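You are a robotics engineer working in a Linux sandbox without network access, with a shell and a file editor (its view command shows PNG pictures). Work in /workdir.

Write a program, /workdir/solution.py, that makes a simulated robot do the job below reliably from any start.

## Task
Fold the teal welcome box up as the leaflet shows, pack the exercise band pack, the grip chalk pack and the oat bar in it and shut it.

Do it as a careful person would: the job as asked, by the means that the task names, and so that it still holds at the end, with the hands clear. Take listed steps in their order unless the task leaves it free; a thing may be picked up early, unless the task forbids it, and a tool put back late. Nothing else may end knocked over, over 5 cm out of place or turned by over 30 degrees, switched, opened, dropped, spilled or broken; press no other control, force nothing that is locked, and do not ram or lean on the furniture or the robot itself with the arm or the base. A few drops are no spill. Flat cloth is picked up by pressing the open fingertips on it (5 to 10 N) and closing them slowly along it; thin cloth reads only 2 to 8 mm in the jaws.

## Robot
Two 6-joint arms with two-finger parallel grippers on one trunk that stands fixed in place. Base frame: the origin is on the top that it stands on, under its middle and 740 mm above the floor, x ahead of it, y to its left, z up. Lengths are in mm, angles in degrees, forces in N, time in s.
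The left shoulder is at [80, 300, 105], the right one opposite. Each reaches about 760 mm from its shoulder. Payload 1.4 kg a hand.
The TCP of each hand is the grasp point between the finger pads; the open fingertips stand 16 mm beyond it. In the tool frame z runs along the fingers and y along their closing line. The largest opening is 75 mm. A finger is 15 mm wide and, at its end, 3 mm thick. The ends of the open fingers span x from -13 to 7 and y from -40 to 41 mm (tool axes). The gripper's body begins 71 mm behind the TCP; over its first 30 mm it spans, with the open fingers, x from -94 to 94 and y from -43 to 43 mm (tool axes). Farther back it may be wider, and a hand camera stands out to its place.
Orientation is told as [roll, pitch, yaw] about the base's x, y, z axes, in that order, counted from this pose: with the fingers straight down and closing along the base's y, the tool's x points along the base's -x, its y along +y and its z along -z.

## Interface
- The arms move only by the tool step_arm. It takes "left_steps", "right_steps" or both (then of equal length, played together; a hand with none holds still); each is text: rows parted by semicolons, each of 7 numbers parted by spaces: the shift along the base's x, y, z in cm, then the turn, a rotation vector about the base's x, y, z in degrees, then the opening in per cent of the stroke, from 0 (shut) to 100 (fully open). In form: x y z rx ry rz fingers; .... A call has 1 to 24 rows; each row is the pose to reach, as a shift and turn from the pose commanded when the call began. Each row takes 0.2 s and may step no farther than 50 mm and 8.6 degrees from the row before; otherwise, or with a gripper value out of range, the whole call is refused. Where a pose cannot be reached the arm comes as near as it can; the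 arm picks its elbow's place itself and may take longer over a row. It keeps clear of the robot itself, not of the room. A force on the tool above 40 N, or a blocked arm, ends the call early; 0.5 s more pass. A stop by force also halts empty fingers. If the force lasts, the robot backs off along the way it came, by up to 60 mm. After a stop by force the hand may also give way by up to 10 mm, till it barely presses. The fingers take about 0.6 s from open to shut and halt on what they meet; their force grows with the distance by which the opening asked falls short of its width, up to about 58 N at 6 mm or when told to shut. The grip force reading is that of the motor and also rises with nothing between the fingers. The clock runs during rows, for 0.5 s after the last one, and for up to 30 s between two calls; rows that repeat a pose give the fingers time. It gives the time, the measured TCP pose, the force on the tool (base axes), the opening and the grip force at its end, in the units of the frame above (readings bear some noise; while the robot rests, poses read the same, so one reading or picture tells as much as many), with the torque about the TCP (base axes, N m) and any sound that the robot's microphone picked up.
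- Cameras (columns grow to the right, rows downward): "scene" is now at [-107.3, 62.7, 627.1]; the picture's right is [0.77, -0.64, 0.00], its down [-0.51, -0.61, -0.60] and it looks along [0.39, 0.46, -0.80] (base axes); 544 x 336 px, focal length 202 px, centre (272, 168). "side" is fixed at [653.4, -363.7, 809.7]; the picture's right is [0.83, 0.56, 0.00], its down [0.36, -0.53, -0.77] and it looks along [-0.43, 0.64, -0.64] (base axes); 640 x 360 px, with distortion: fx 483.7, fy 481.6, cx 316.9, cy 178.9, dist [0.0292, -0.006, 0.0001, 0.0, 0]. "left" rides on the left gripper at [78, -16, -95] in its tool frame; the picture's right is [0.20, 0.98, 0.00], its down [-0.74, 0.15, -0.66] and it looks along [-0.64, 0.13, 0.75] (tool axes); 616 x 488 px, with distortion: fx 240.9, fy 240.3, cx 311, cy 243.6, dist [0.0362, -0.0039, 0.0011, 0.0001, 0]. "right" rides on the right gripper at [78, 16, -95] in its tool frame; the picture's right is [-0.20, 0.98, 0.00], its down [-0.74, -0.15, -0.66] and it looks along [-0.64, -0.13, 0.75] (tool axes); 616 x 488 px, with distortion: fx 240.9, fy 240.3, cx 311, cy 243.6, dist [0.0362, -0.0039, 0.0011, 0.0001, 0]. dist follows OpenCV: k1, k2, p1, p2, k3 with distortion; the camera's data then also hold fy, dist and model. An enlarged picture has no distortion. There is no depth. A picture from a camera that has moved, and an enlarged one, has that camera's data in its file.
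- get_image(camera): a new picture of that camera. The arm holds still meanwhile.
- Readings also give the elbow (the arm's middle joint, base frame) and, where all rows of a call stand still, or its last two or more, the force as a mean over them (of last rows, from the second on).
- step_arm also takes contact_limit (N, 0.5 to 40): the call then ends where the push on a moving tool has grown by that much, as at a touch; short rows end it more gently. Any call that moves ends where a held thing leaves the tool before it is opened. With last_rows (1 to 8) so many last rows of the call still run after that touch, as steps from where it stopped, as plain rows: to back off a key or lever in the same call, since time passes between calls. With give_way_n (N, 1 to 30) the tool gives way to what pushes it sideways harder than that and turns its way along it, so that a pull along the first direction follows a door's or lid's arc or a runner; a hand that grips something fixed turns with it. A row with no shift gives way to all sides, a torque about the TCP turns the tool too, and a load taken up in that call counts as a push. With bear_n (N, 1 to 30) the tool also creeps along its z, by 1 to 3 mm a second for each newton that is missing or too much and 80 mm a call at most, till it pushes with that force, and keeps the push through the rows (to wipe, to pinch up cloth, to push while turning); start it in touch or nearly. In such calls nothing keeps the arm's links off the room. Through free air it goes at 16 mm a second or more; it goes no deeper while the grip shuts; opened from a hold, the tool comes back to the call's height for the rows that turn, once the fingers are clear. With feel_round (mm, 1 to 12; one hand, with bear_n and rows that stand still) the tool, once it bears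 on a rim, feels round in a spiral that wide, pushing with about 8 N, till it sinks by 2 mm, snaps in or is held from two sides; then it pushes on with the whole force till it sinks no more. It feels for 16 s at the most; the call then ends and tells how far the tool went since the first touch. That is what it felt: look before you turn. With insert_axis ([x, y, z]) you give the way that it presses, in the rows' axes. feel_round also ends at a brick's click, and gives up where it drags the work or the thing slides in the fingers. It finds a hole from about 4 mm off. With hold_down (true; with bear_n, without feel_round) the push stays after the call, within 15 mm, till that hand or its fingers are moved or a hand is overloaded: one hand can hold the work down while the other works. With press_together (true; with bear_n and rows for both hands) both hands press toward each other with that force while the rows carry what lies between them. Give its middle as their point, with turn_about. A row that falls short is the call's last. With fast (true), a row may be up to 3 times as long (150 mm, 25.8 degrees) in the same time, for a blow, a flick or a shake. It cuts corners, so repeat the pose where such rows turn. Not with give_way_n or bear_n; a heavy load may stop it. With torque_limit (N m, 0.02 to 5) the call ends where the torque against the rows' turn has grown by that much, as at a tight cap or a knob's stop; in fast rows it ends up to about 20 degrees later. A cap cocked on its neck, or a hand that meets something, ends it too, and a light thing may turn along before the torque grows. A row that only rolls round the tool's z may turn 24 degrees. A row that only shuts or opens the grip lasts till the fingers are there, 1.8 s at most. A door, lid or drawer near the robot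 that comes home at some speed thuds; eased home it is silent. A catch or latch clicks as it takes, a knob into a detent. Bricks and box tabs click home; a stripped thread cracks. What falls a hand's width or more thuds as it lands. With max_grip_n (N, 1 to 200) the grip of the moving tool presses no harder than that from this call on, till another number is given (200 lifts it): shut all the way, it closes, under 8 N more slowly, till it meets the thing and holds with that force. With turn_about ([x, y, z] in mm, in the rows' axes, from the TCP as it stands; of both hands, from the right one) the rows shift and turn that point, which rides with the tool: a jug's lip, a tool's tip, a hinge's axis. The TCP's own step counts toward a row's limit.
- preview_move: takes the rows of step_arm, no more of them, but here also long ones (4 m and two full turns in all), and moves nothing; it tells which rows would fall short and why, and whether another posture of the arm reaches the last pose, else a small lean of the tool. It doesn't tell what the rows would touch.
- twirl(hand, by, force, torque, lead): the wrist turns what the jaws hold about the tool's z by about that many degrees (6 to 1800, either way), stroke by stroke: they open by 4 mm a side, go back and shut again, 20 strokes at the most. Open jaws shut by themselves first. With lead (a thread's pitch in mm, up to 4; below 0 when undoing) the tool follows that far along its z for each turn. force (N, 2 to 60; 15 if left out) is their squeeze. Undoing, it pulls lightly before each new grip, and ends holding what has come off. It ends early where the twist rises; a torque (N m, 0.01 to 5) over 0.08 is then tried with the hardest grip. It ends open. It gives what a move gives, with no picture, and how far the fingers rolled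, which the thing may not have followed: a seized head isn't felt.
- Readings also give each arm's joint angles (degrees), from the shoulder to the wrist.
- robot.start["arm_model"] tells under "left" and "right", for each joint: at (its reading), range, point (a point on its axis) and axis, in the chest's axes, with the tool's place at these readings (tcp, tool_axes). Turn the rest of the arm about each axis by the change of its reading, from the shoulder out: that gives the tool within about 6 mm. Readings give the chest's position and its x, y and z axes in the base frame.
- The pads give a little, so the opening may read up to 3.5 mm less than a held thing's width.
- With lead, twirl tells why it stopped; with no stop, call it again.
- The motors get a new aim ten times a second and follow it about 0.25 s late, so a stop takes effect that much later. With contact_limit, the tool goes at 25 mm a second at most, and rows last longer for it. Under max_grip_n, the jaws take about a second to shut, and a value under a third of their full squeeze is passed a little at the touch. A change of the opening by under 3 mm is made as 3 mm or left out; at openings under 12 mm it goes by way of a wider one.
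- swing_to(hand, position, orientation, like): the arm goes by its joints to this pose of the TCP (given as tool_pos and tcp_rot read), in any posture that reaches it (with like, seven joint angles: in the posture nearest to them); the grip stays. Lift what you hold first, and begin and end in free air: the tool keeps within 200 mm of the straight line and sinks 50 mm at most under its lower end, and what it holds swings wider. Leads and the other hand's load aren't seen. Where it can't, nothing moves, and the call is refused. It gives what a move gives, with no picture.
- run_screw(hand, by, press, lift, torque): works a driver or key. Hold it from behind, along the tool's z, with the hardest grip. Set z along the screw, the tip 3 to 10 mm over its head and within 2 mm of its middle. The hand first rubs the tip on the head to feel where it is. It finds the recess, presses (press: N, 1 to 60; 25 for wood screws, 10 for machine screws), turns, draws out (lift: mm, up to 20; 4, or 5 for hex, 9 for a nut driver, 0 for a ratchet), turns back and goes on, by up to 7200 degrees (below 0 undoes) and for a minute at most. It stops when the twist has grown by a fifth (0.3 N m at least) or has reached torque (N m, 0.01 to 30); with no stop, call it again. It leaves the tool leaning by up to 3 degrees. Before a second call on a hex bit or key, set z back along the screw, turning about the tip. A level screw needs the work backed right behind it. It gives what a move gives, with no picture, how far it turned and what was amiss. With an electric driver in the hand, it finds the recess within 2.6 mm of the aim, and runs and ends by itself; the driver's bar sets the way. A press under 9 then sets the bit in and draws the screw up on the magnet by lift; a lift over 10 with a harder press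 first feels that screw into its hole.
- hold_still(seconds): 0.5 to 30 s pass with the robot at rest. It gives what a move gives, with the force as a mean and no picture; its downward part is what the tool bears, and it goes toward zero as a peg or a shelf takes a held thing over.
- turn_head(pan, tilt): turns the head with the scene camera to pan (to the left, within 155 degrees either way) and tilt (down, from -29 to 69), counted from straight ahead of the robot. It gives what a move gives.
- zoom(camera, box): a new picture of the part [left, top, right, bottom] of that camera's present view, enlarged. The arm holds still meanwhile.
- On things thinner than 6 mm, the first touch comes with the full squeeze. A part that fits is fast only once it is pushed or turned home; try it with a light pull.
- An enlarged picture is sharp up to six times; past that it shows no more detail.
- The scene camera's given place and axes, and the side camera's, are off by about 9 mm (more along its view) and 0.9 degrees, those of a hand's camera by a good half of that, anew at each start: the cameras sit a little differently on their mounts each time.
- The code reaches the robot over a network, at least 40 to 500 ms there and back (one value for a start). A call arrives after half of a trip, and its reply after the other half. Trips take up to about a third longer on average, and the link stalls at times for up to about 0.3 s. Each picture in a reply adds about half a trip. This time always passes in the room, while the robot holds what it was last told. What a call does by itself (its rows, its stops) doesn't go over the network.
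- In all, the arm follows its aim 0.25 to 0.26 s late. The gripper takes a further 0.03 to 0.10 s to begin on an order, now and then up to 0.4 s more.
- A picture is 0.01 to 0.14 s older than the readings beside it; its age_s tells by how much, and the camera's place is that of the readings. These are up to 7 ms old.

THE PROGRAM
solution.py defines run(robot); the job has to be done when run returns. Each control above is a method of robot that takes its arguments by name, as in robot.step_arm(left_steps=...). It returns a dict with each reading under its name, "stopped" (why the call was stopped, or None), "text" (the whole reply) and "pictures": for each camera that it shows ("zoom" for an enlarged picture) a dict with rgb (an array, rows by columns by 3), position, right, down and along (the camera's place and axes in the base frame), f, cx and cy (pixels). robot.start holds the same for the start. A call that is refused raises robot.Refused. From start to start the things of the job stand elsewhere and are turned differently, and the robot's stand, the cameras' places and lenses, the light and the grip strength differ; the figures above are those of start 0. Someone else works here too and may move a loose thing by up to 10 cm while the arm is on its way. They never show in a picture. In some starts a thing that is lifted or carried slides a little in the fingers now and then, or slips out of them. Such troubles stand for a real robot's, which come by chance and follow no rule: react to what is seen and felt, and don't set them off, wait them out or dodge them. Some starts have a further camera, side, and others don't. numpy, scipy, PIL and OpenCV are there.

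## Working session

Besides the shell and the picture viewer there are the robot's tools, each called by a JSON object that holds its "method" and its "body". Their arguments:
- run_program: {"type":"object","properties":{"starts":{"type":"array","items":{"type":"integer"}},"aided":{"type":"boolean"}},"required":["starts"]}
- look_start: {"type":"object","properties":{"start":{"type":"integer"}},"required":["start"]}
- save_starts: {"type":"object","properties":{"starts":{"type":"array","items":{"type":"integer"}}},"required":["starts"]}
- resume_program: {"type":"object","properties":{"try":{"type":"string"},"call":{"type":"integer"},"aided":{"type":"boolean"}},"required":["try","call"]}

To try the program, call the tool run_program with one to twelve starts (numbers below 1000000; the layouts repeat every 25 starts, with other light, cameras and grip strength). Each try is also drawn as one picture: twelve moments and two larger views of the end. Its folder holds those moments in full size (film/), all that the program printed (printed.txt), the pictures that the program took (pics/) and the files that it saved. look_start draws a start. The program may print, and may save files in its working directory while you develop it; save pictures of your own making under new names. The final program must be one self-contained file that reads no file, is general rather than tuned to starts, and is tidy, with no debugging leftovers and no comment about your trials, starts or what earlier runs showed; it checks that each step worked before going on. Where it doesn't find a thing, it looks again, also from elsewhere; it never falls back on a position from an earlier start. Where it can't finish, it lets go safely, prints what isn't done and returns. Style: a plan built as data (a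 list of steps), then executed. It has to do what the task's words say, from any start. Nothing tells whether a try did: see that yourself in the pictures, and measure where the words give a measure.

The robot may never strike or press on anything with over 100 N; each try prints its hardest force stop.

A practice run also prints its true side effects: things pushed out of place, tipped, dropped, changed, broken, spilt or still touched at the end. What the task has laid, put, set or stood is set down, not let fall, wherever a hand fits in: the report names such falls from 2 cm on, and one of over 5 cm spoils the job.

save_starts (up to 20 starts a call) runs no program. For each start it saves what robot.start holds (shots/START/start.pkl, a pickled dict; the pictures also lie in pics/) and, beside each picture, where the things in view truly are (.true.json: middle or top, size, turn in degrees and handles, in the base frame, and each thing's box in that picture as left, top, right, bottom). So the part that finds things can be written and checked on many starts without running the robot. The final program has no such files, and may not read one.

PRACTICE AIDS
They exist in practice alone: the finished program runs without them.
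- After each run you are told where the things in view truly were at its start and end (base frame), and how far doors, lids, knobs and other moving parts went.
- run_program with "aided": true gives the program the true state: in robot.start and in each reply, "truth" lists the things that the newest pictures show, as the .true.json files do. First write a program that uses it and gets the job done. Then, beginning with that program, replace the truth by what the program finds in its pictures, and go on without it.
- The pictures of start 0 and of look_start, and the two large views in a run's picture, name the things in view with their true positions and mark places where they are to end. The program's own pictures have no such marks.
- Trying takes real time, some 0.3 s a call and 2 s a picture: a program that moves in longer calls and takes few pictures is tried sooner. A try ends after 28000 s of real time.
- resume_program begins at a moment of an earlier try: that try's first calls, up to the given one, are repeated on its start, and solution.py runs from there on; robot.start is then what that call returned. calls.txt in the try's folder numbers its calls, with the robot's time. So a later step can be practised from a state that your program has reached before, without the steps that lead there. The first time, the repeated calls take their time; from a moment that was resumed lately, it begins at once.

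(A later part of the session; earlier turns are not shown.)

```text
truly, parts that move: teal welcome box front wall turns from 90 (shut) to 0 (open) degrees: 0 at the start, 0 to 140.5 on the way, 89.2 at the end; teal welcome box right front ear turns from 90 (shut) to 0 (open) degrees: -0 at the start, -8.6 to 158 on the way, 89.5 at the end; teal welcome box left front ear turns from 90 (shut) to 0 (open) degrees: -0 at the start, -8.6 to 155.2 on the way, 89.5 at the end; teal welcome box right outer wall turns from 90 (shut) to 0 (open) degrees: -0 at the start, -0 to 90.5 on the way, 89.5 at the end; teal welcome box right wall top turns from 90 (shut) to 0 (open) degrees: 0 at the start, -0.1 to 98.5 on the way, 88.4 at the end; teal welcome box right inner wall turns from 90 (shut) to 0 (open) degrees: 0 at the start, 0 to 109.2 on the way, 90.9 at the end; teal welcome box left outer wall turns from 90 (shut) to 0 (open) degrees: -0 at the start, -0.5 to 90.6 on the way, 89.5 at the end; teal welcome box back wall turns from 90 (shut) to 0 (open) degrees: -0 at the start, -0.2 to 132.8 on the way, 91.2 at the end
Could not roll the left wall over: the side wall's tabs did not click home.
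The box is folded, packed and shut.

start 115: the program ran to its end; ended at 1252 s after 572 calls; force stops 0; side effects: none; picture: runs/085_start115/film.png
truly, at the start (base frame, mm): teal welcome box middle [207.0, 192.0, 2.0], turned 106.0 degrees; exercise band pack middle [26.0, 548.0, 17.0], turned 102.0 degrees; teal welcome box inside top [203.0, 191.0, 3.0], turned 106.0 degrees; grip chalk pack middle [115.0, 560.0, 17.0], turned 98.0 degrees; oat bar middle [199.0, 572.0, 16.0], turned 95.0 degrees; teal welcome box front wall middle [286.0, 216.0, 2.0], turned to 0.0 degrees (shut 90.0, open 0.0); teal welcome box right front ear middle [255.0, 320.0, 2.0], turned to -0.0 degrees (shut 90.0, open 0.0); teal welcome box left front ear middle [316.0, 111.0, 2.0], turned to -0.0 degrees (shut 90.0, open 0.0); teal welcome box right outer wall middle [174.0, 305.0, 2.0], turned to -0.0 degrees (shut 90.0, open 0.0); teal welcome box right wall top middle [165.0, 336.0, 2.0], turned to 0.0 degrees (shut 90.0, open 0.0); teal welcome box right inner wall middle [156.0, 367.0, 2.0], turned to 0.0 degrees (shut 90.0, open 0.0); teal welcome box left outer wall middle [240.0, 80.0, 2.0], turned to -0.0 degrees (shut 90.0, open 0.0); teal welcome box left wall top middle [249.0, 49.0, 2.0], turned to 0.0 degrees (shut 90.0, open 0.0); teal welcome box back wall middle [127.0, 169.0, 2.0], turned to -0.0 degrees (shut 90.0, open 0.0); teal welcome box right back ear middle [98.0, 274.0, 2.0], turned to 0.0 degrees (shut 90.0, open 0.0); teal welcome box left inner wall middle [258.0, 18.0, 2.0], turned to 0.0 degrees (shut 90.0, open 0.0)
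truly, at the end (base frame, mm): teal welcome box middle [246.0, -6.0, 2.0], turned -90.0 degrees; exercise band pack middle [247.0, 3.0, 12.0], turned -90.0 degrees; teal welcome box inside top [250.0, -6.0, 3.0], turned -90.0 degrees; grip chalk pack middle [246.0, 5.0, 29.0], turned -90.0 degrees; oat bar middle [247.0, -1.0, 45.0], turned -90.0 degrees; teal welcome box right wall top middle [246.0, -91.0, 60.0], turned to 89.4 degrees (shut 90.0, open 0.0); teal welcome box right outer wall middle [246.0, -94.0, 31.0], turned to 89.5 degrees (shut 90.0, open 0.0); teal welcome box left wall top middle [247.0, 79.0, 60.0], turned to 87.5 degrees (shut 90.0, open 0.0); teal welcome box right front ear middle [215.0, -91.0, 29.0], turned to 89.9 degrees (shut 90.0, open 0.0); teal welcome box left outer wall middle [247.0, 83.0, 31.0], turned to 89.5 degrees (shut 90.0, open 0.0); teal welcome box right inner wall middle [246.0, -87.0, 31.0], turned to 89.9 degrees (shut 90.0, open 0.0); teal welcome box right back ear middle [276.0, -91.0, 29.0], turned to 90.0 degrees (shut 90.0, open 0.0); teal welcome box left front ear middle [217.0, 80.0, 29.0], turned to 89.5 degrees (shut 90.0, open 0.0); teal welcome box left inner wall middle [247.0, 76.0, 31.0], turned to 91.8 degrees (shut 90.0, open 0.0); teal welcome box left back ear middle [277.0, 79.0, 29.0], turned to 89.5 degrees (shut 90.0, open 0.0); teal welcome box right lid wing middle [247.0, -78.0, 37.0], turned to 103.2 degrees (shut 90.0, open 0.0)
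truly, parts that move: teal welcome box front wall turns from 90 (shut) to 0 (open) degrees: 0 at the start, 0 to 140.3 on the way, 89.3 at the end; teal welcome box right front ear turns from 90 (shut) to 0 (open) degrees: -0 at the start, -8 to 160.1 on the way, 89.9 at the end; teal welcome box left front ear turns from 90 (shut) to 0 (open) degrees: -0 at the start, -8 to 158.4 on the way, 89.5 at the end; teal welcome box right outer wall turns from 90 (shut) to 0 (open) degrees: -0 at the start, -0 to 90.6 on the way, 89.5 at the end; teal welcome box right wall top turns from 90 (shut) to 0 (open) degrees: 0 at the start, 0 to 98.2 on the way, 89.4 at the end; teal welcome box right inner wall turns from 90 (shut) to 0 (open) degrees: 0 at the start, 0 to 107.9 on the way, 89.9 at the end; teal welcome box left outer wall turns from 90 (shut) to 0 (open) degrees: -0 at the start, -0.6 to 90.6 on the way, 89.5 at the end; teal welcome box left wall top turns from 90 (shut) to 0 (open) degrees: 0 at the start, 0 to 94.9 on the way, 87.5 at the end
The box is folded, packed and shut.

start 116: the program ran to its end; ended at 1346 s after 584 calls; force stops 0; side effects: none; picture: runs/085_start116/film.png
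truly, at the start (base frame, mm): teal welcome box middle [215.0, 245.0, 2.0], turned 84.0 degrees; exercise band pack middle [57.0, 518.0, 17.0], turned 107.0 degrees; teal welcome box inside top [211.0, 245.0, 3.0], turned 84.0 degrees; grip chalk pack middle [145.0, 538.0, 17.0], turned 103.0 degrees; oat bar middle [227.0, 557.0, 16.0], turned 100.0 degrees; teal welcome box right front ear middle [307.0, 344.0, 2.0], turned to -0.0 degrees (shut 90.0, open 0.0); teal welcome box front wall middle [297.0, 236.0, 2.0], turned to 0.0 degrees (shut 90.0, open 0.0); teal welcome box right outer wall middle [227.0, 361.0, 2.0], turned to -0.0 degrees (shut 90.0, open 0.0); teal welcome box right wall top middle [230.0, 394.0, 2.0], turned to 0.0 degrees (shut 90.0, open 0.0); teal welcome box left front ear middle [285.0, 128.0, 2.0], turned to -0.0 degrees (shut 90.0, open 0.0); teal welcome box right inner wall middle [233.0, 425.0, 2.0], turned to 0.0 degrees (shut 90.0, open 0.0); teal welcome box left outer wall middle [203.0, 128.0, 2.0], turned to -0.0 degrees (shut 90.0, open 0.0); teal welcome box right back ear middle [145.0, 361.0, 2.0], turned to 0.0 degrees (shut 90.0, open 0.0); teal welcome box back wall middle [132.0, 253.0, 2.0], turned to -0.0 degrees (shut 90.0, open 0.0); teal welcome box left wall top middle [200.0, 95.0, 2.0], turned to 0.0 degrees (shut 90.0, open 0.0); teal welcome box left inner wall middle [197.0, 64.0, 2.0], turned to 0.0 degrees (shut 90.0, open 0.0)
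truly, at the end (base frame, mm): teal welcome box middle [249.0, -3.0, 2.0], turned -91.0 degrees; exercise band pack middle [253.0, 1.0, 12.0], turned -91.0 degrees; teal welcome box inside top [253.0, -3.0, 3.0], turned -91.0 degrees; grip chalk pack middle [252.0, 2.0, 29.0], turned -91.0 degrees; oat bar middle [252.0, -1.0, 45.0], turned -91.0 degrees; welcome box board middle [150.0, 539.0, 4.0], turned 103.0 degrees; teal welcome box left wall top middle [251.0, 83.0, 60.0], turned to 87.5 degrees (shut 90.0, open 0.0); teal welcome box right wall top middle [248.0, -88.0, 60.0], turned to 89.5 degrees (shut 90.0, open 0.0); teal welcome box right outer wall middle [248.0, -91.0, 31.0], turned to 89.5 degrees (shut 90.0, open 0.0); teal welcome box left outer wall middle [251.0, 86.0, 31.0], turned to 89.5 degrees (shut 90.0, open 0.0); teal welcome box left front ear middle [220.0, 83.0, 29.0], turned to 89.5 degrees (shut 90.0, open 0.0); teal welcome box right front ear middle [217.0, -87.0, 29.0], turned to 89.7 degrees (shut 90.0, open 0.0); teal welcome box right back ear middle [278.0, -88.0, 29.0], turned to 89.8 degrees (shut 90.0, open 0.0); teal welcome box right inner wall middle [248.0, -84.0, 31.0], turned to 89.8 degrees (shut 90.0, open 0.0); teal welcome box left inner wall middle [251.0, 79.0, 31.0], turned to 91.8 degrees (shut 90.0, open 0.0); teal welcome box left back ear middle [281.0, 82.0, 29.0], turned to 89.5 degrees (shut 90.0, open 0.0)
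truly, parts that move: teal welcome box right front ear turns from 90 (shut) to 0 (open) degrees: -0 at the start, -8.7 to 158.2 on the way, 89.7 at the end; teal welcome box front wall turns from 90 (shut) to 0 (open) degrees: 0 at the start, 0 to 140.6 on the way, 89.4 at the end; teal welcome box right outer wall turns from 90 (shut) to 0 (open) degrees: -0 at the start, -0 to 90.5 on the way, 89.5 at the end; teal welcome box right wall top turns from 90 (shut) to 0 (open) degrees: 0 at the start, 0 to 98.4 on the way, 89.5 at the end; teal welcome box left front ear turns from 90 (shut) to 0 (open) degrees: -0 at the start, -8.7 to 158 on the way, 89.5 at the end; teal welcome box right inner wall turns from 90 (shut) to 0 (open) degrees: 0 at the start, 0 to 105.8 on the way, 89.8 at the end; teal welcome box left outer wall turns from 90 (shut) to 0 (open) degrees: -0 at the start, -0.6 to 90.6 on the way, 89.5 at the end; teal welcome box right back ear turns from 90 (shut) to 0 (open) degrees: 0 at the start, -0.7 to 159.2 on the way, 89.8 at the end
The box is folded, packed and shut.

start 117: the program ran to its end; ended at 1281 s after 555 calls; force stops 0; side effects: none; picture: runs/085_start117/film.png
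truly, at the start (base frame, mm): teal welcome box middle [196.0, 83.0, 2.0], turned 116.0 degrees; exercise band pack middle [29.0, 498.0, 17.0], turned 79.0 degrees; teal welcome box inside top [192.0, 82.0, 3.0], turned 116.0 degrees; grip chalk pack middle [116.0, 475.0, 17.0], turned 76.0 degrees; oat bar middle [198.0, 454.0, 16.0], turned 72.0 degrees; teal welcome box right front ear middle [221.0, 217.0, 2.0], turned to -0.0 degrees (shut 90.0, open 0.0); teal welcome box front wall middle [270.0, 120.0, 2.0], turned to 0.0 degrees (shut 90.0, open 0.0); teal welcome box left inner wall middle [277.0, -79.0, 2.0], turned to 0.0 degrees (shut 90.0, open 0.0); teal welcome box right outer wall middle [144.0, 189.0, 2.0], turned to -0.0 degrees (shut 90.0, open 0.0); teal welcome box right wall top middle [129.0, 218.0, 2.0], turned to 0.0 degrees (shut 90.0, open 0.0); teal welcome box left wall top middle [262.0, -51.0, 2.0], turned to 0.0 degrees (shut 90.0, open 0.0); teal welcome box left front ear middle [317.0, 22.0, 2.0], turned to -0.0 degrees (shut 90.0, open 0.0); teal welcome box right inner wall middle [115.0, 246.0, 2.0], turned to 0.0 degrees (shut 90.0, open 0.0); teal welcome box left outer wall middle [248.0, -22.0, 2.0], turned to -0.0 degrees (shut 90.0, open 0.0); welcome box board middle [121.0, 474.0, 4.0], turned 76.0 degrees; teal welcome box left back ear middle [171.0, -50.0, 2.0], turned to 0.0 degrees (shut 90.0, open 0.0)
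truly, at the end (base frame, mm): teal welcome box middle [255.0, 0.0, 2.0], turned -91.0 degrees; exercise band pack middle [256.0, 4.0, 12.0], turned -91.0 degrees; teal welcome box inside top [259.0, 0.0, 3.0], turned -91.0 degrees; grip chalk pack middle [257.0, 6.0, 29.0], turned -91.0 degrees; oat bar middle [257.0, 1.0, 45.0], turned -91.0 degrees; welcome box board middle [121.0, 474.0, 4.0], turned 76.0 degrees; teal welcome box right wall top middle [254.0, -85.0, 60.0], turned to 89.6 degrees (shut 90.0, open 0.0); teal welcome box right outer wall middle [254.0, -89.0, 31.0], turned to 89.5 degrees (shut 90.0, open 0.0); teal welcome box right front ear middle [224.0, -85.0, 29.0], turned to 89.5 degrees (shut 90.0, open 0.0); teal welcome box left wall top middle [257.0, 85.0, 60.0], turned to 88.7 degrees (shut 90.0, open 0.0); teal welcome box left outer wall middle [257.0, 88.0, 31.0], turned to 89.5 degrees (shut 90.0, open 0.0); teal welcome box right inner wall middle [254.0, -82.0, 31.0], turned to 89.7 degrees (shut 90.0, open 0.0); teal welcome box left front ear middle [226.0, 85.0, 29.0], turned to 89.5 degrees (shut 90.0, open 0.0); teal welcome box right back ear middle [284.0, -86.0, 29.0], turned to 89.5 degrees (shut 90.0, open 0.0); teal welcome box left inner wall middle [256.0, 81.0, 31.0], turned to 90.6 degrees (shut 90.0, open 0.0); teal welcome box right lid wing middle [255.0, -73.0, 37.0], turned to 102.4 degrees (shut 90.0, open 0.0)
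truly, parts that move: teal welcome box right front ear turns from 90 (shut) to 0 (open) degrees: -0 at the start, -9.2 to 157.5 on the way, 89.5 at the end; teal welcome box front wall turns from 90 (shut) to 0 (open) degrees: 0 at the start, 0 to 140.8 on the way, 89.3 at the end; teal welcome box left inner wall turns from 90 (shut) to 0 (open) degrees: 0 at the start, 0 to 106 on the way, 90.6 at the end; teal welcome box right outer wall turns from 90 (shut) to 0 (open) degrees: -0 at the start, -0 to 90.5 on the way, 89.5 at the end; teal welcome box right wall top turns from 90 (shut) to 0 (open) degrees: 0 at the start, 0 to 98.3 on the way, 89.6 at the end; teal welcome box left wall top turns from 90 (shut) to 0 (open) degrees: 0 at the start, -0.1 to 92.1 on the way, 88.7 at the end; teal welcome box left front ear turns from 90 (shut) to 0 (open) degrees: -0 at the start, -9.2 to 153.8 on the way, 89.5 at the end; teal welcome box right inner wall turns from 90 (shut) to 0 (open) degrees: 0 at the start, 0 to 107.2 on the way, 89.7 at the end
The box is folded, packed and shut.

start 118: the program ran to its end; ended at 1329 s after 585 calls; force stops 0; side effects: none; picture: runs/085_start118/film.png
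truly, at the start (base frame, mm): teal welcome box middle [224.0, 242.0, 2.0], turned 76.0 degrees; exercise band pack middle [44.0, 579.0, 17.0], turned 88.0 degrees; teal welcome box inside top [220.0, 243.0, 3.0], turned 76.0 degrees; grip chalk pack middle [133.0, 569.0, 17.0], turned 84.0 degrees; oat bar middle [218.0, 560.0, 16.0], turned 81.0 degrees; teal welcome box right front ear middle [330.0, 328.0, 2.0], turned to -0.0 degrees (shut 90.0, open 0.0); teal welcome box front wall middle [305.0, 222.0, 2.0], turned to 0.0 degrees (shut 90.0, open 0.0); teal welcome box right outer wall middle [253.0, 356.0, 2.0], turned to -0.0 degrees (shut 90.0, open 0.0); teal welcome box right wall top middle [261.0, 388.0, 2.0], turned to 0.0 degrees (shut 90.0, open 0.0); teal welcome box right inner wall middle [268.0, 419.0, 2.0], turned to 0.0 degrees (shut 90.0, open 0.0); teal welcome box left front ear middle [277.0, 117.0, 2.0], turned to -0.0 degrees (shut 90.0, open 0.0); teal welcome box right back ear middle [171.0, 368.0, 2.0], turned to 0.0 degrees (shut 90.0, open 0.0); teal welcome box back wall middle [144.0, 263.0, 2.0], turned to -0.0 degrees (shut 90.0, open 0.0); teal welcome box left outer wall middle [196.0, 128.0, 2.0], turned to -0.0 degrees (shut 90.0, open 0.0); teal welcome box left wall top middle [188.0, 97.0, 2.0], turned to 0.0 degrees (shut 90.0, open 0.0); teal welcome box left back ear middle [119.0, 157.0, 2.0], turned to 0.0 degrees (shut 90.0, open 0.0)
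truly, at the end (base frame, mm): teal welcome box middle [247.0, 3.0, 2.0], turned -90.0 degrees; exercise band pack middle [246.0, 14.0, 12.0], turned -90.0 degrees; teal welcome box inside top [251.0, 3.0, 3.0], turned -90.0 degrees; grip chalk pack middle [248.0, 10.0, 29.0], turned -91.0 degrees; oat bar middle [247.0, 11.0, 45.0], turned -90.0 degrees; teal welcome box left wall top middle [247.0, 89.0, 60.0], turned to 87.7 degrees (shut 90.0, open 0.0); teal welcome box left outer wall middle [247.0, 92.0, 31.0], turned to 89.5 degrees (shut 90.0, open 0.0); teal welcome box left front ear middle [216.0, 89.0, 30.0], turned to 89.5 degrees (shut 90.0, open 0.0); teal welcome box left back ear middle [277.0, 88.0, 29.0], turned to 89.5 degrees (shut 90.0, open 0.0); teal welcome box left inner wall middle [247.0, 85.0, 31.0], turned to 91.6 degrees (shut 90.0, open 0.0); teal welcome box right wall top middle [246.0, -82.0, 60.0], turned to 88.7 degrees (shut 90.0, open 0.0); teal welcome box right outer wall middle [246.0, -85.0, 31.0], turned to 89.5 degrees (shut 90.0, open 0.0); teal welcome box right front ear middle [216.0, -82.0, 30.0], turned to 89.5 degrees (shut 90.0, open 0.0); teal welcome box left lid wing middle [248.0, 75.0, 37.0], turned to 103.2 degrees (shut 90.0, open 0.0); teal welcome box right inner wall middle [246.0, -78.0, 31.0], turned to 90.6 degrees (shut 90.0, open 0.0); teal welcome box right back ear middle [276.0, -82.0, 29.0], turned to 89.7 degrees (shut 90.0, open 0.0)
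truly, parts that move: teal welcome box right front ear turns from 90 (shut) to 0 (open) degrees: -0 at the start, -6.7 to 156 on the way, 89.5 at the end; teal welcome box front wall turns from 90 (shut) to 0 (open) degrees: 0 at the start, 0 to 139.7 on the way, 89.2 at the end; teal welcome box right outer wall turns from 90 (shut) to 0 (open) degrees: -0 at the start, -0.1 to 90.5 on the way, 89.5 at the end; teal welcome box right wall top turns from 90 (shut) to 0 (open) degrees: 0 at the start, 0 to 98.3 on the way, 88.7 at the end; teal welcome box right inner wall turns from 90 (shut) to 0 (open) degrees: 0 at the start, 0 to 108.4 on the way, 90.6 at the end; teal welcome box left front ear turns from 90 (shut) to 0 (open) degrees: -0 at the start, -6.7 to 155.4 on the way, 89.5 at the end; teal welcome box right back ear turns from 90 (shut) to 0 (open) degrees: 0 at the start, 0 to 161 on the way, 89.7 at the end; teal welcome box back wall turns from 90 (shut) to 0 (open) degrees: -0 at the start, -0.1 to 133 on the way, 91.2 at the end
Could not pack the oat bar: the oat bar is not in the jaws.
The box is folded, packed and shut.

start 119: the program ran to its end; ended at 1718 s after 635 calls; force stops 0; side effects: none; picture: runs/085_start119/film.png
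truly, at the start (base frame, mm): teal welcome box middle [210.0, 212.0, 2.0], turned 116.0 degrees; exercise band pack middle [10.0, 587.0, 17.0], turned 85.0 degrees; teal welcome box inside top [206.0, 210.0, 3.0], turned 116.0 degrees; grip chalk pack middle [99.0, 573.0, 17.0], turned 81.0 degrees; oat bar middle [183.0, 560.0, 16.0], turned 78.0 degrees; teal welcome box front wall middle [284.0, 247.0, 2.0], turned to 0.0 degrees (shut 90.0, open 0.0); teal welcome box left front ear middle [330.0, 149.0, 2.0], turned to -0.0 degrees (shut 90.0, open 0.0); teal welcome box right front ear middle [236.0, 345.0, 2.0], turned to -0.0 degrees (shut 90.0, open 0.0); teal welcome box left outer wall middle [261.0, 106.0, 2.0], turned to -0.0 degrees (shut 90.0, open 0.0); teal welcome box right outer wall middle [159.0, 317.0, 2.0], turned to -0.0 degrees (shut 90.0, open 0.0); teal welcome box left wall top middle [275.0, 76.0, 2.0], turned to 0.0 degrees (shut 90.0, open 0.0); teal welcome box right wall top middle [145.0, 347.0, 2.0], turned to 0.0 degrees (shut 90.0, open 0.0); teal welcome box left inner wall middle [288.0, 48.0, 2.0], turned to 0.0 degrees (shut 90.0, open 0.0); teal welcome box right inner wall middle [131.0, 375.0, 2.0], turned to 0.0 degrees (shut 90.0, open 0.0); teal welcome box back wall middle [135.0, 176.0, 2.0], turned to -0.0 degrees (shut 90.0, open 0.0); teal welcome box left back ear middle [183.0, 78.0, 2.0], turned to 0.0 degrees (shut 90.0, open 0.0)
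truly, at the end (base frame, mm): teal welcome box middle [248.0, -5.0, 2.0], turned -89.0 degrees; exercise band pack middle [251.0, -2.0, 12.0], turned -89.0 degrees; teal welcome box inside top [252.0, -5.0, 3.0], turned -89.0 degrees; grip chalk pack middle [249.0, 3.0, 29.0], turned -89.0 degrees; oat bar middle [250.0, -2.0, 45.0], turned -90.0 degrees; teal welcome box right wall top middle [249.0, -90.0, 60.0], turned to 88.7 degrees (shut 90.0, open 0.0); teal welcome box right outer wall middle [249.0, -93.0, 31.0], turned to 89.5 degrees (shut 90.0, open 0.0); teal welcome box right front ear middle [218.0, -90.0, 29.0], turned to 89.6 degrees (shut 90.0, open 0.0); teal welcome box right inner wall middle [249.0, -86.0, 31.0], turned to 90.6 degrees (shut 90.0, open 0.0); teal welcome box right back ear middle [278.0, -89.0, 29.0], turned to 89.7 degrees (shut 90.0, open 0.0); teal welcome box left wall top middle [247.0, 81.0, 60.0], turned to 87.3 degrees (shut 90.0, open 0.0); teal welcome box left outer wall middle [247.0, 84.0, 31.0], turned to 89.5 degrees (shut 90.0, open 0.0); teal welcome box right lid wing middle [249.0, -78.0, 36.0], turned to 98.9 degrees (shut 90.0, open 0.0); teal welcome box left front ear middle [216.0, 80.0, 29.0], turned to 89.5 degrees (shut 90.0, open 0.0); teal welcome box left inner wall middle [247.0, 77.0, 31.0], turned to 92.0 degrees (shut 90.0, open 0.0); teal welcome box left back ear middle [277.0, 81.0, 29.0], turned to 89.5 degrees (shut 90.0, open 0.0)
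truly, parts that move: teal welcome box front wall turns from 90 (shut) to 0 (open) degrees: 0 at the start, 0 to 140.8 on the way, 89.2 at the end; teal welcome box left front ear turns from 90 (shut) to 0 (open) degrees: -0 at the start, -9 to 157.4 on the way, 89.5 at the end; teal welcome box right front ear turns from 90 (shut) to 0 (open) degrees: -0 at the start, -9 to 157.4 on the way, 89.6 at the end; teal welcome box left outer wall turns from 90 (shut) to 0 (open) degrees: -0 at the start, -0.6 to 90.6 on the way, 89.5 at the end; teal welcome box right outer wall turns from 90 (shut) to 0 (open) degrees: -0 at the start, -0 to 90.5 on the way, 89.5 at the end; teal welcome box left wall top turns from 90 (shut) to 0 (open) degrees: 0 at the start, 0 to 93.3 on the way, 87.3 at the end; teal welcome box right wall top turns from 90 (shut) to 0 (open) degrees: 0 at the start, 0 to 98.1 on the way, 88.7 at the end; teal welcome box left inner wall turns from 90 (shut) to 0 (open) degrees: 0 at the start, 0 to 108.4 on the way, 92 at the end
Could not pack the exercise band pack: the exercise band pack is not in the jaws.
Could not pack the grip chalk pack: the grip chalk pack does not get to the box.
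Could not pack the grip chalk pack: the grip chalk pack is not in the jaws.
The box is folded, packed and shut.

start 120: the program ran to its end; ended at 1325 s after 567 calls; force stops 0; side effects: none; picture: runs/085_start120/film.png
truly, at the start (base frame, mm): teal welcome box middle [200.0, 211.0, 2.0], turned 78.0 degrees; exercise band pack middle [36.0, 607.0, 17.0], turned 81.0 degrees; teal welcome box inside top [196.0, 211.0, 3.0], turned 78.0 degrees; grip chalk pack middle [123.0, 588.0, 17.0], turned 78.0 degrees; oat bar middle [206.0, 569.0, 16.0], turned 74.0 degrees; teal welcome box right front ear middle [303.0, 299.0, 2.0], turned to -0.0 degrees (shut 90.0, open 0.0); teal welcome box front wall middle [281.0, 193.0, 2.0], turned to 0.0 degrees (shut 90.0, open 0.0); teal welcome box right outer wall middle [225.0, 325.0, 2.0], turned to -0.0 degrees (shut 90.0, open 0.0); teal welcome box right wall top middle [232.0, 357.0, 2.0], turned to 0.0 degrees (shut 90.0, open 0.0); teal welcome box right inner wall middle [239.0, 388.0, 2.0], turned to 0.0 degrees (shut 90.0, open 0.0); teal welcome box left front ear middle [257.0, 87.0, 2.0], turned to -0.0 degrees (shut 90.0, open 0.0); teal welcome box right back ear middle [144.0, 334.0, 2.0], turned to 0.0 degrees (shut 90.0, open 0.0); teal welcome box back wall middle [119.0, 228.0, 2.0], turned to -0.0 degrees (shut 90.0, open 0.0); teal welcome box left outer wall middle [175.0, 96.0, 2.0], turned to -0.0 degrees (shut 90.0, open 0.0); teal welcome box left wall top middle [169.0, 64.0, 2.0], turned to 0.0 degrees (shut 90.0, open 0.0); teal welcome box right lid wing middle [60.0, 342.0, 2.0], turned to 0.0 degrees (shut 90.0, open 0.0)
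truly, at the end (base frame, mm): teal welcome box middle [250.0, 0.0, 2.0], turned -90.0 degrees; exercise band pack middle [248.0, 6.0, 12.0], turned -90.0 degrees; teal welcome box inside top [254.0, 0.0, 3.0], turned -90.0 degrees; grip chalk pack middle [250.0, 8.0, 29.0], turned -90.0 degrees; oat bar middle [250.0, 6.0, 45.0], turned -90.0 degrees; teal welcome box left wall top middle [250.0, 85.0, 60.0], turned to 87.5 degrees (shut 90.0, open 0.0); teal welcome box left outer wall middle [250.0, 88.0, 31.0], turned to 89.5 degrees (shut 90.0, open 0.0); teal welcome box right wall top middle [250.0, -85.0, 60.0], turned to 88.5 degrees (shut 90.0, open 0.0); teal welcome box right outer wall middle [250.0, -89.0, 31.0], turned to 89.5 degrees (shut 90.0, open 0.0); teal welcome box left front ear middle [219.0, 85.0, 29.0], turned to 89.5 degrees (shut 90.0, open 0.0); teal welcome box right front ear middle [219.0, -85.0, 29.0], turned to 89.5 degrees (shut 90.0, open 0.0); teal welcome box left inner wall middle [250.0, 81.0, 31.0], turned to 91.8 degrees (shut 90.0, open 0.0); teal welcome box left back ear middle [279.0, 85.0, 29.0], turned to 89.5 degrees (shut 90.0, open 0.0); teal welcome box right inner wall middle [250.0, -82.0, 31.0], turned to 90.8 degrees (shut 90.0, open 0.0); teal welcome box right back ear middle [280.0, -85.0, 29.0], turned to 89.5 degrees (shut 90.0, open 0.0); teal welcome box left lid wing middle [250.0, 72.0, 37.0], turned to 103.2 degrees (shut 90.0, open 0.0)
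truly, parts that move: teal welcome box right front ear turns from 90 (shut) to 0 (open) degrees: -0 at the start, -7.6 to 159.1 on the way, 89.5 at the end; teal welcome box front wall turns from 90 (shut) to 0 (open) degrees: 0 at the start, 0 to 140.1 on the way, 89.4 at the end; teal welcome box right outer wall turns from 90 (shut) to 0 (open) degrees: -0 at the start, -0 to 90.6 on the way, 89.5 at the end; teal welcome box right wall top turns from 90 (shut) to 0 (open) degrees: 0 at the start, 0 to 98.5 on the way, 88.5 at the end; teal welcome box right inner wall turns from 90 (shut) to 0 (open) degrees: 0 at the start, 0 to 107.6 on the way, 90.8 at the end; teal welcome box left front ear turns from 90 (shut) to 0 (open) degrees: -0 at the start, -7.6 to 157.1 on the way, 89.5 at the end; teal welcome box right back ear turns from 90 (shut) to 0 (open) degrees: 0 at the start, 0 to 158 on the way, 89.5 at the end; teal welcome box back wall turns from 90 (shut) to 0 (open) degrees: -0 at the start, -0.1 to 134.1 on the way, 91 at the end
Could not pack the grip chalk pack: the grip chalk pack is not in the jaws.
The box is folded, packed and shut.

start 121: the program ran to its end; ended at 1327 s after 582 calls; force stops 0; side effects: none; picture: runs/085_start121/film.png
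truly, at the start (base frame, mm): teal welcome box middle [233.0, 217.0, 2.0], turned 74.0 degrees; exercise band pack middle [37.0, 510.0, 17.0], turned 103.0 degrees; teal welcome box inside top [229.0, 218.0, 3.0], turned 74.0 degrees; grip chalk pack middle [126.0, 525.0, 17.0], turned 99.0 degrees; oat bar middle [210.0, 538.0, 16.0], turned 96.0 degrees; teal welcome box right front ear middle [341.0, 299.0, 2.0], turned to -0.0 degrees (shut 90.0, open 0.0); teal welcome box front wall middle [313.0, 195.0, 2.0], turned to 0.0 degrees (shut 90.0, open 0.0); teal welcome box right outer wall middle [265.0, 330.0, 2.0], turned to -0.0 degrees (shut 90.0, open 0.0); teal welcome box right wall top middle [274.0, 361.0, 2.0], turned to 0.0 degrees (shut 90.0, open 0.0); teal welcome box right inner wall middle [283.0, 392.0, 2.0], turned to 0.0 degrees (shut 90.0, open 0.0); teal welcome box right back ear middle [184.0, 344.0, 2.0], turned to 0.0 degrees (shut 90.0, open 0.0); teal welcome box left front ear middle [282.0, 90.0, 2.0], turned to -0.0 degrees (shut 90.0, open 0.0); teal welcome box back wall middle [153.0, 240.0, 2.0], turned to -0.0 degrees (shut 90.0, open 0.0); teal welcome box left outer wall middle [201.0, 104.0, 2.0], turned to -0.0 degrees (shut 90.0, open 0.0); teal welcome box left wall top middle [192.0, 73.0, 2.0], turned to 0.0 degrees (shut 90.0, open 0.0); teal welcome box right lid wing middle [101.0, 357.0, 2.0], turned to 0.0 degrees (shut 90.0, open 0.0)
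truly, at the end (base frame, mm): teal welcome box middle [253.0, 3.0, 2.0], turned -89.0 degrees; exercise band pack middle [253.0, 15.0, 12.0], turned -89.0 degrees; teal welcome box inside top [257.0, 3.0, 3.0], turned -89.0 degrees; grip chalk pack middle [255.0, 11.0, 29.0], turned -88.0 degrees; oat bar middle [254.0, 10.0, 45.0], turned -89.0 degrees; welcome box board middle [131.0, 525.0, 4.0], turned 99.0 degrees; teal welcome box left wall top middle [251.0, 88.0, 60.0], turned to 87.6 degrees (shut 90.0, open 0.0); teal welcome box left outer wall middle [251.0, 92.0, 31.0], turned to 89.5 degrees (shut 90.0, open 0.0); teal welcome box right wall top middle [254.0, -82.0, 60.0], turned to 88.6 degrees (shut 90.0, open 0.0); teal welcome box right outer wall middle [254.0, -85.0, 31.0], turned to 89.5 degrees (shut 90.0, open 0.0); teal welcome box left front ear middle [221.0, 88.0, 29.0], turned to 89.5 degrees (shut 90.0, open 0.0); teal welcome box left back ear middle [281.0, 89.0, 29.0], turned to 89.5 degrees (shut 90.0, open 0.0); teal welcome box left inner wall middle [251.0, 84.0, 31.0], turned to 91.6 degrees (shut 90.0, open 0.0); teal welcome box right front ear middle [223.0, -82.0, 29.0], turned to 89.6 degrees (shut 90.0, open 0.0); teal welcome box right inner wall middle [254.0, -78.0, 31.0], turned to 90.7 degrees (shut 90.0, open 0.0); teal welcome box right back ear middle [284.0, -81.0, 29.0], turned to 89.7 degrees (shut 90.0, open 0.0)
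truly, parts that move: teal welcome box right front ear turns from 90 (shut) to 0 (open) degrees: -0 at the start, -8.1 to 157.4 on the way, 89.6 at the end; teal welcome box front wall turns from 90 (shut) to 0 (open) degrees: 0 at the start, 0 to 140.4 on the way, 89.2 at the end; teal welcome box right outer wall turns from 90 (shut) to 0 (open) degrees: -0 at the start, -0 to 90.5 on the way, 89.5 at the end; teal welcome box right wall top turns from 90 (shut) to 0 (open) degrees: 0 at the start, 0 to 98.1 on the way, 88.6 at the end; teal welcome box right inner wall turns from 90 (shut) to 0 (open) degrees: 0 at the start, 0 to 107.2 on the way, 90.7 at the end; teal welcome box right back ear turns from 90 (shut) to 0 (open) degrees: 0 at the start, -0.1 to 159 on the way, 89.7 at the end; teal welcome box left front ear turns from 90 (shut) to 0 (open) degrees: -0 at the start, -8.1 to 154.7 on the way, 89.5 at the end; teal welcome box back wall turns from 90 (shut) to 0 (open) degrees: -0 at the start, -0 to 134.3 on the way, 91.2 at the end
The box is folded, packed and shut.

start 122: the program ran to its end; ended at 1413 s after 629 calls; force stops 0; side effects: none; picture: runs/085_start122/film.png
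truly, at the start (base frame, mm): teal welcome box middle [249.0, 231.0, 2.0], turned 77.0 degrees; exercise band pack middle [18.0, 621.0, 17.0], turned 74.0 degrees; teal welcome box inside top [245.0, 232.0, 3.0], turned 77.0 degrees; grip chalk pack middle [103.0, 591.0, 17.0], turned 71.0 degrees; oat bar middle [183.0, 563.0, 16.0], turned 67.0 degrees; teal welcome box right front ear middle [353.0, 319.0, 2.0], turned to -0.0 degrees (shut 90.0, open 0.0); teal welcome box front wall middle [329.0, 213.0, 2.0], turned to -0.0 degrees (shut 90.0, open 0.0); teal welcome box right outer wall middle [275.0, 346.0, 2.0], turned to -0.0 degrees (shut 90.0, open 0.0); teal welcome box right wall top middle [282.0, 377.0, 2.0], turned to 0.0 degrees (shut 90.0, open 0.0); teal welcome box right inner wall middle [290.0, 408.0, 2.0], turned to 0.0 degrees (shut 90.0, open 0.0); teal welcome box left front ear middle [304.0, 107.0, 2.0], turned to -0.0 degrees (shut 90.0, open 0.0); teal welcome box right back ear middle [194.0, 355.0, 2.0], turned to 0.0 degrees (shut 90.0, open 0.0); teal welcome box back wall middle [168.0, 250.0, 2.0], turned to -0.0 degrees (shut 90.0, open 0.0); teal welcome box left outer wall middle [222.0, 117.0, 2.0], turned to -0.0 degrees (shut 90.0, open 0.0); teal welcome box left wall top middle [215.0, 85.0, 2.0], turned to 0.0 degrees (shut 90.0, open 0.0); teal welcome box left back ear middle [145.0, 144.0, 2.0], turned to 0.0 degrees (shut 90.0, open 0.0)
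truly, at the end (base frame, mm): teal welcome box middle [252.0, -1.0, 2.0], turned -90.0 degrees; exercise band pack middle [252.0, 3.0, 12.0], turned -90.0 degrees; teal welcome box inside top [256.0, -1.0, 3.0], turned -90.0 degrees; grip chalk pack middle [251.0, 6.0, 29.0], turned -89.0 degrees; oat bar middle [251.0, 5.0, 45.0], turned -89.0 degrees; teal welcome box right wall top middle [252.0, -86.0, 60.0], turned to 89.8 degrees (shut 90.0, open 0.0); teal welcome box right outer wall middle [252.0, -90.0, 31.0], turned to 89.5 degrees (shut 90.0, open 0.0); teal welcome box left wall top middle [251.0, 84.0, 60.0], turned to 87.6 degrees (shut 90.0, open 0.0); teal welcome box right front ear middle [222.0, -87.0, 29.0], turned to 89.6 degrees (shut 90.0, open 0.0); teal welcome box left outer wall middle [251.0, 87.0, 31.0], turned to 89.5 degrees (shut 90.0, open 0.0); teal welcome box left front ear middle [220.0, 84.0, 29.0], turned to 89.5 degrees (shut 90.0, open 0.0); teal welcome box right inner wall middle [252.0, -83.0, 31.0], turned to 89.5 degrees (shut 90.0, open 0.0); teal welcome box right back ear middle [282.0, -86.0, 29.0], turned to 89.6 degrees (shut 90.0, open 0.0); teal welcome box left inner wall middle [251.0, 80.0, 31.0], turned to 91.7 degrees (shut 90.0, open 0.0); teal welcome box left back ear middle [281.0, 84.0, 29.0], turned to 89.5 degrees (shut 90.0, open 0.0); teal welcome box right lid wing middle [253.0, -73.0, 37.0], turned to 103.2 degrees (shut 90.0, open 0.0)
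truly, parts that move: teal welcome box right front ear turns from 90 (shut) to 0 (open) degrees: -0 at the start, -8.6 to 160.5 on the way, 89.6 at the end; teal welcome box front wall turns from 90 (shut) to 0 (open) degrees: -0 at the start, -0 to 140.6 on the way, 89.2 at the end; teal welcome box right outer wall turns from 90 (shut) to 0 (open) degrees: -0 at the start, -0 to 90.6 on the way, 89.5 at the end; teal welcome box right wall top turns from 90 (shut) to 0 (open) degrees: 0 at the start, 0 to 98.2 on the way, 89.8 at the end; teal welcome box right inner wall turns from 90 (shut) to 0 (open) degrees: 0 at the start, 0 to 106.9 on the way, 89.5 at the end; teal welcome box left front ear turns from 90 (shut) to 0 (open) degrees: -0 at the start, -8.6 to 156.6 on the way, 89.5 at the end; teal welcome box right back ear turns from 90 (shut) to 0 (open) degrees: 0 at the start, -0.4 to 159.8 on the way, 89.6 at the end; teal welcome box back wall turns from 90 (shut) to 0 (open) degrees: -0 at the start, -0 to 134.5 on the way, 91.2 at the end
Could not pack the exercise band pack: the exercise band pack is not in the jaws.
Could not pack the exercise band pack: the exercise band pack is not in the jaws.
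Could not pack the exercise band pack: the exercise band pack is not in the jaws.
The box is folded, packed and shut.

start 123: the program ran to its end; ended at 1451 s after 568 calls; force stops 0; side effects: none; picture: runs/085_start123/film.png
truly, at the start (base frame, mm): teal welcome box middle [213.0, 221.0, 2.0], turned 84.0 degrees; exercise band pack middle [46.0, 562.0, 17.0], turned 98.0 degrees; teal welcome box inside top [209.0, 222.0, 3.0], turned 84.0 degrees; grip chalk pack middle [136.0, 569.0, 17.0], turned 95.0 degrees; oat bar middle [221.0, 575.0, 16.0], turned 91.0 degrees; teal welcome box right front ear middle [305.0, 321.0, 2.0], turned to -0.0 degrees (shut 90.0, open 0.0); teal welcome box front wall middle [295.0, 213.0, 2.0], turned to 0.0 degrees (shut 90.0, open 0.0); teal welcome box right outer wall middle [225.0, 338.0, 2.0], turned to -0.0 degrees (shut 90.0, open 0.0); teal welcome box right wall top middle [228.0, 370.0, 2.0], turned to 0.0 degrees (shut 90.0, open 0.0); teal welcome box right inner wall middle [231.0, 402.0, 2.0], turned to 0.0 degrees (shut 90.0, open 0.0); teal welcome box left front ear middle [283.0, 105.0, 2.0], turned to -0.0 degrees (shut 90.0, open 0.0); teal welcome box right back ear middle [143.0, 338.0, 2.0], turned to 0.0 degrees (shut 90.0, open 0.0); teal welcome box left outer wall middle [201.0, 104.0, 2.0], turned to -0.0 degrees (shut 90.0, open 0.0); teal welcome box back wall middle [130.0, 230.0, 2.0], turned to -0.0 degrees (shut 90.0, open 0.0); teal welcome box left wall top middle [197.0, 72.0, 2.0], turned to 0.0 degrees (shut 90.0, open 0.0); teal welcome box left inner wall middle [194.0, 41.0, 2.0], turned to 0.0 degrees (shut 90.0, open 0.0)
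truly, at the end (base frame, mm): teal welcome box middle [249.0, -2.0, 2.0], turned -89.0 degrees; exercise band pack middle [250.0, -3.0, 12.0], turned -88.0 degrees; teal welcome box inside top [253.0, -2.0, 3.0], turned -89.0 degrees; grip chalk pack middle [249.0, 0.0, 29.0], turned -88.0 degrees; oat bar middle [250.0, 4.0, 45.0], turned -88.0 degrees; teal welcome box right wall top middle [251.0, -87.0, 60.0], turned to 87.9 degrees (shut 90.0, open 0.0); teal welcome box left wall top middle [247.0, 83.0, 60.0], turned to 86.9 degrees (shut 90.0, open 0.0); teal welcome box left outer wall middle [246.0, 87.0, 31.0], turned to 89.5 degrees (shut 90.0, open 0.0); teal welcome box right outer wall middle [251.0, -90.0, 31.0], turned to 89.5 degrees (shut 90.0, open 0.0); teal welcome box right front ear middle [220.0, -88.0, 29.0], turned to 89.9 degrees (shut 90.0, open 0.0); teal welcome box left back ear middle [276.0, 84.0, 29.0], turned to 89.5 degrees (shut 90.0, open 0.0); teal welcome box left front ear middle [216.0, 82.0, 29.0], turned to 89.5 degrees (shut 90.0, open 0.0); teal welcome box left inner wall middle [247.0, 79.0, 31.0], turned to 92.4 degrees (shut 90.0, open 0.0); teal welcome box right inner wall middle [251.0, -83.0, 31.0], turned to 91.3 degrees (shut 90.0, open 0.0); teal welcome box right back ear middle [281.0, -86.0, 29.0], turned to 89.9 degrees (shut 90.0, open 0.0); welcome box board middle [141.0, 569.0, 4.0], turned 94.0 degrees
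truly, parts that move: teal welcome box right front ear turns from 90 (shut) to 0 (open) degrees: -0 at the start, -8.3 to 158.4 on the way, 89.9 at the end; teal welcome box front wall turns from 90 (shut) to 0 (open) degrees: 0 at the start, -0.1 to 140.5 on the way, 89.4 at the end; teal welcome box right outer wall turns from 90 (shut) to 0 (open) degrees: -0 at the start, -0 to 90.5 on the way, 89.5 at the end; teal welcome box right wall top turns from 90 (shut) to 0 (open) degrees: 0 at the start, 0 to 98.2 on the way, 87.9 at the end; teal welcome box right inner wall turns from 90 (shut) to 0 (open) degrees: 0 at the start, 0 to 107 on the way, 91.3 at the end; teal welcome box left front ear turns from 90 (shut) to 0 (open) degrees: -0 at the start, -8.3 to 156 on the way, 89.5 at the end; teal welcome box right back ear turns from 90 (shut) to 0 (open) degrees: 0 at the start, 0 to 157.5 on the way, 89.9 at the end; teal welcome box left outer wall turns from 90 (shut) to 0 (open) degrees: -0 at the start, -0.6 to 90.9 on the way, 89.5 at the end
The box is folded, packed and shut.
```

```bash
cd /workdir && cat tools/ends.py && python3 tools/ends.py 085 && ls runs/085_start112 runs/085_start112/film
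```

```text
import sys,glob
from PIL import Image, ImageDraw
ds=sorted(glob.glob('/workdir/runs/%s_start*'%sys.argv[1])); W,H=300,240
im=Image.new('RGB',(6*W,2*H*((len(ds)+5)//6)))
for k,d in enumerate(ds):
    a=Image.open(sorted(glob.glob(d+'/film/11_*.png'))[0]).convert('RGB').crop((240,140,420,290)).resize((W,H),Image.LANCZOS)
    b=Image.open(sorted(glob.glob(d+'/pics/*_left.png'))[-1]).convert('RGB').crop((130,20,490,308)).resize((W,H),Image.LANCZOS)
    ImageDraw.Draw(a).text((3,3),d.split('start')[-1],fill=(255,255,0))
    im.paste(a,(k%6*W,k//6*2*H)); im.paste(b,(k%6*W,k//6*2*H+H))
im.save('/workdir/tmp/m.png')
runs/085_start112:
calls.txt
film
film.png
pics
printed.txt
solution.py

runs/085_start112/film:
00_0s.png
01_41s.png
02_86s.png
03_139s.png
04_211s.png
05_300s.png
06_477s.png
07_598s.png
08_744s.png
09_922s.png
10_1144s.png
11_1369s.png
```

View /workdir/tmp/m.png

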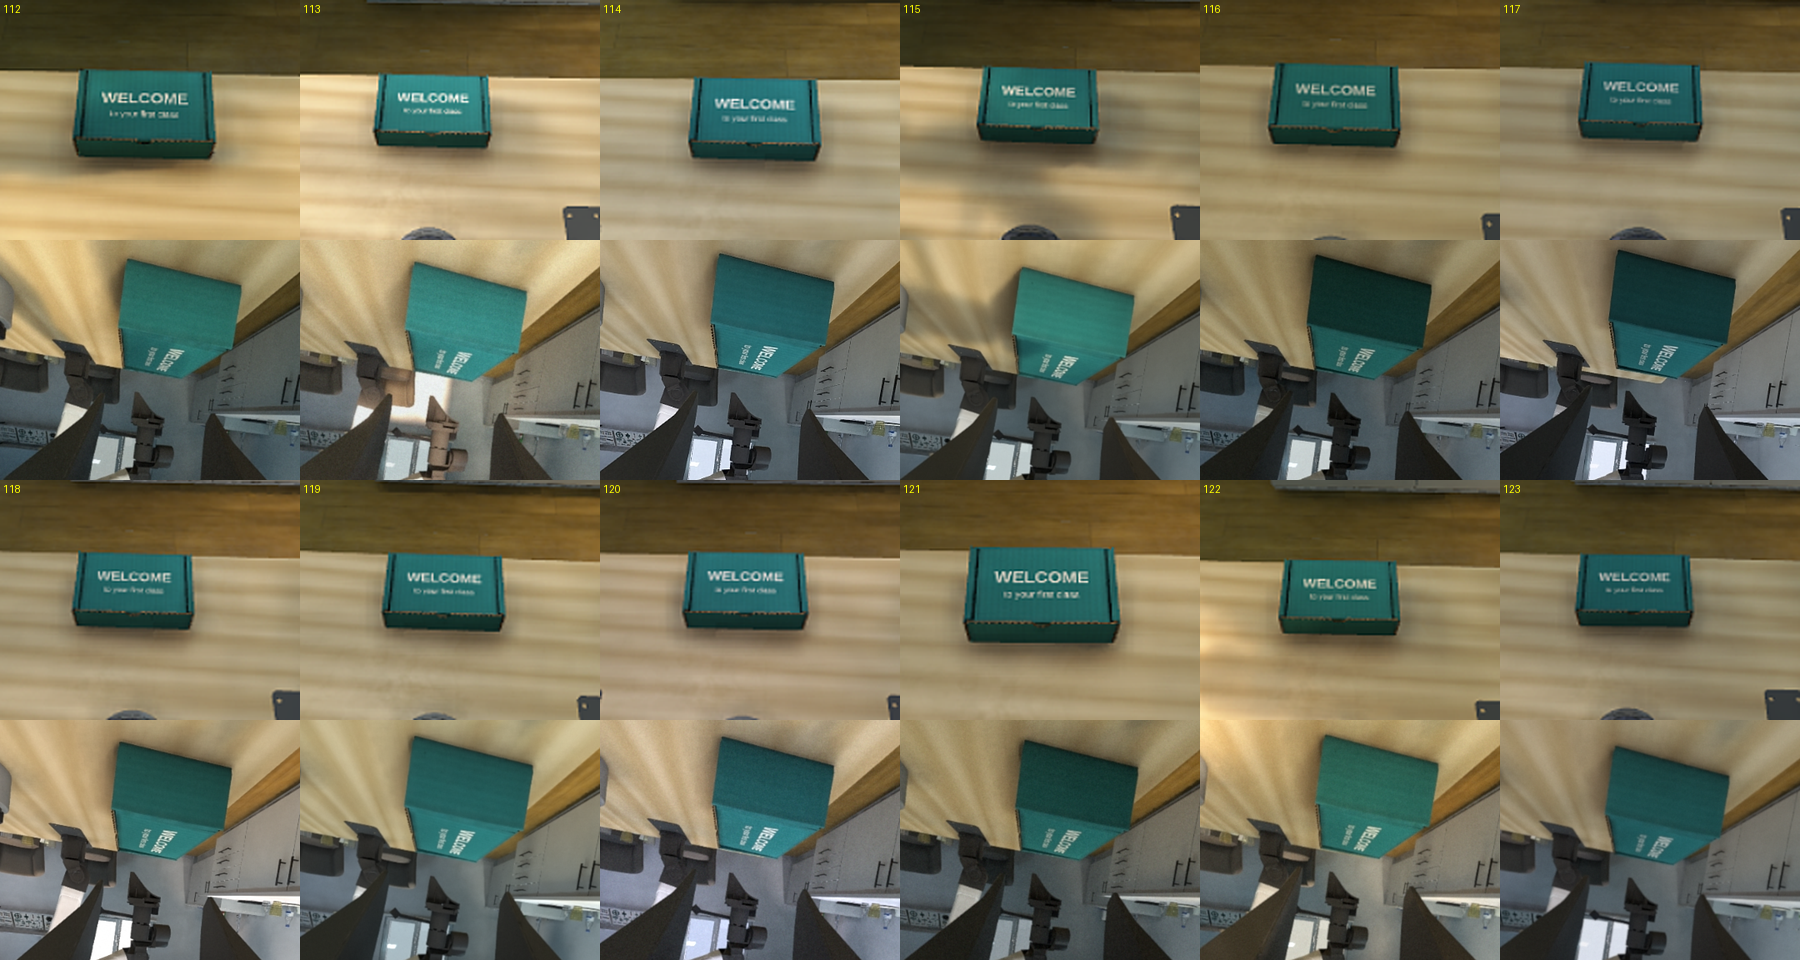

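```bash
cd /workdir && for s in 114 118 119 120 122; do echo "== $s"; cat runs/085_start$s/printed.txt | tail -8; grep -n -i -E "left the|leaves|slip|thud|lost" runs/085_start$s/calls.txt | head -12; done; sed -n 1,5p runs/085_start119/calls.txt | cut -c1-300
```

```text
== 114
Could not roll the left wall over: the side wall's tabs did not click home.
The box is folded, packed and shut.
== 118
Could not pack the oat bar: the oat bar is not in the jaws.
The box is folded, packed and shut.
== 119
Could not pack the exercise band pack: the exercise band pack is not in the jaws.
Could not pack the grip chalk pack: the grip chalk pack does not get to the box.
Could not pack the grip chalk pack: the grip chalk pack is not in the jaws.
The box is folded, packed and shut.
== 120
Could not pack the grip chalk pack: the grip chalk pack is not in the jaws.
The box is folded, packed and shut.
== 122
Could not pack the exercise band pack: the exercise band pack is not in the jaws.
Could not pack the exercise band pack: the exercise band pack is not in the jaws.
Could not pack the exercise band pack: the exercise band pack is not in the jaws.
The box is folded, packed and shut.
1 3.4 s step_arm
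2 5.5 s turn_head
3 6.0 s get_image
4 7.0 s zoom
5 10.9 s step_arm
```

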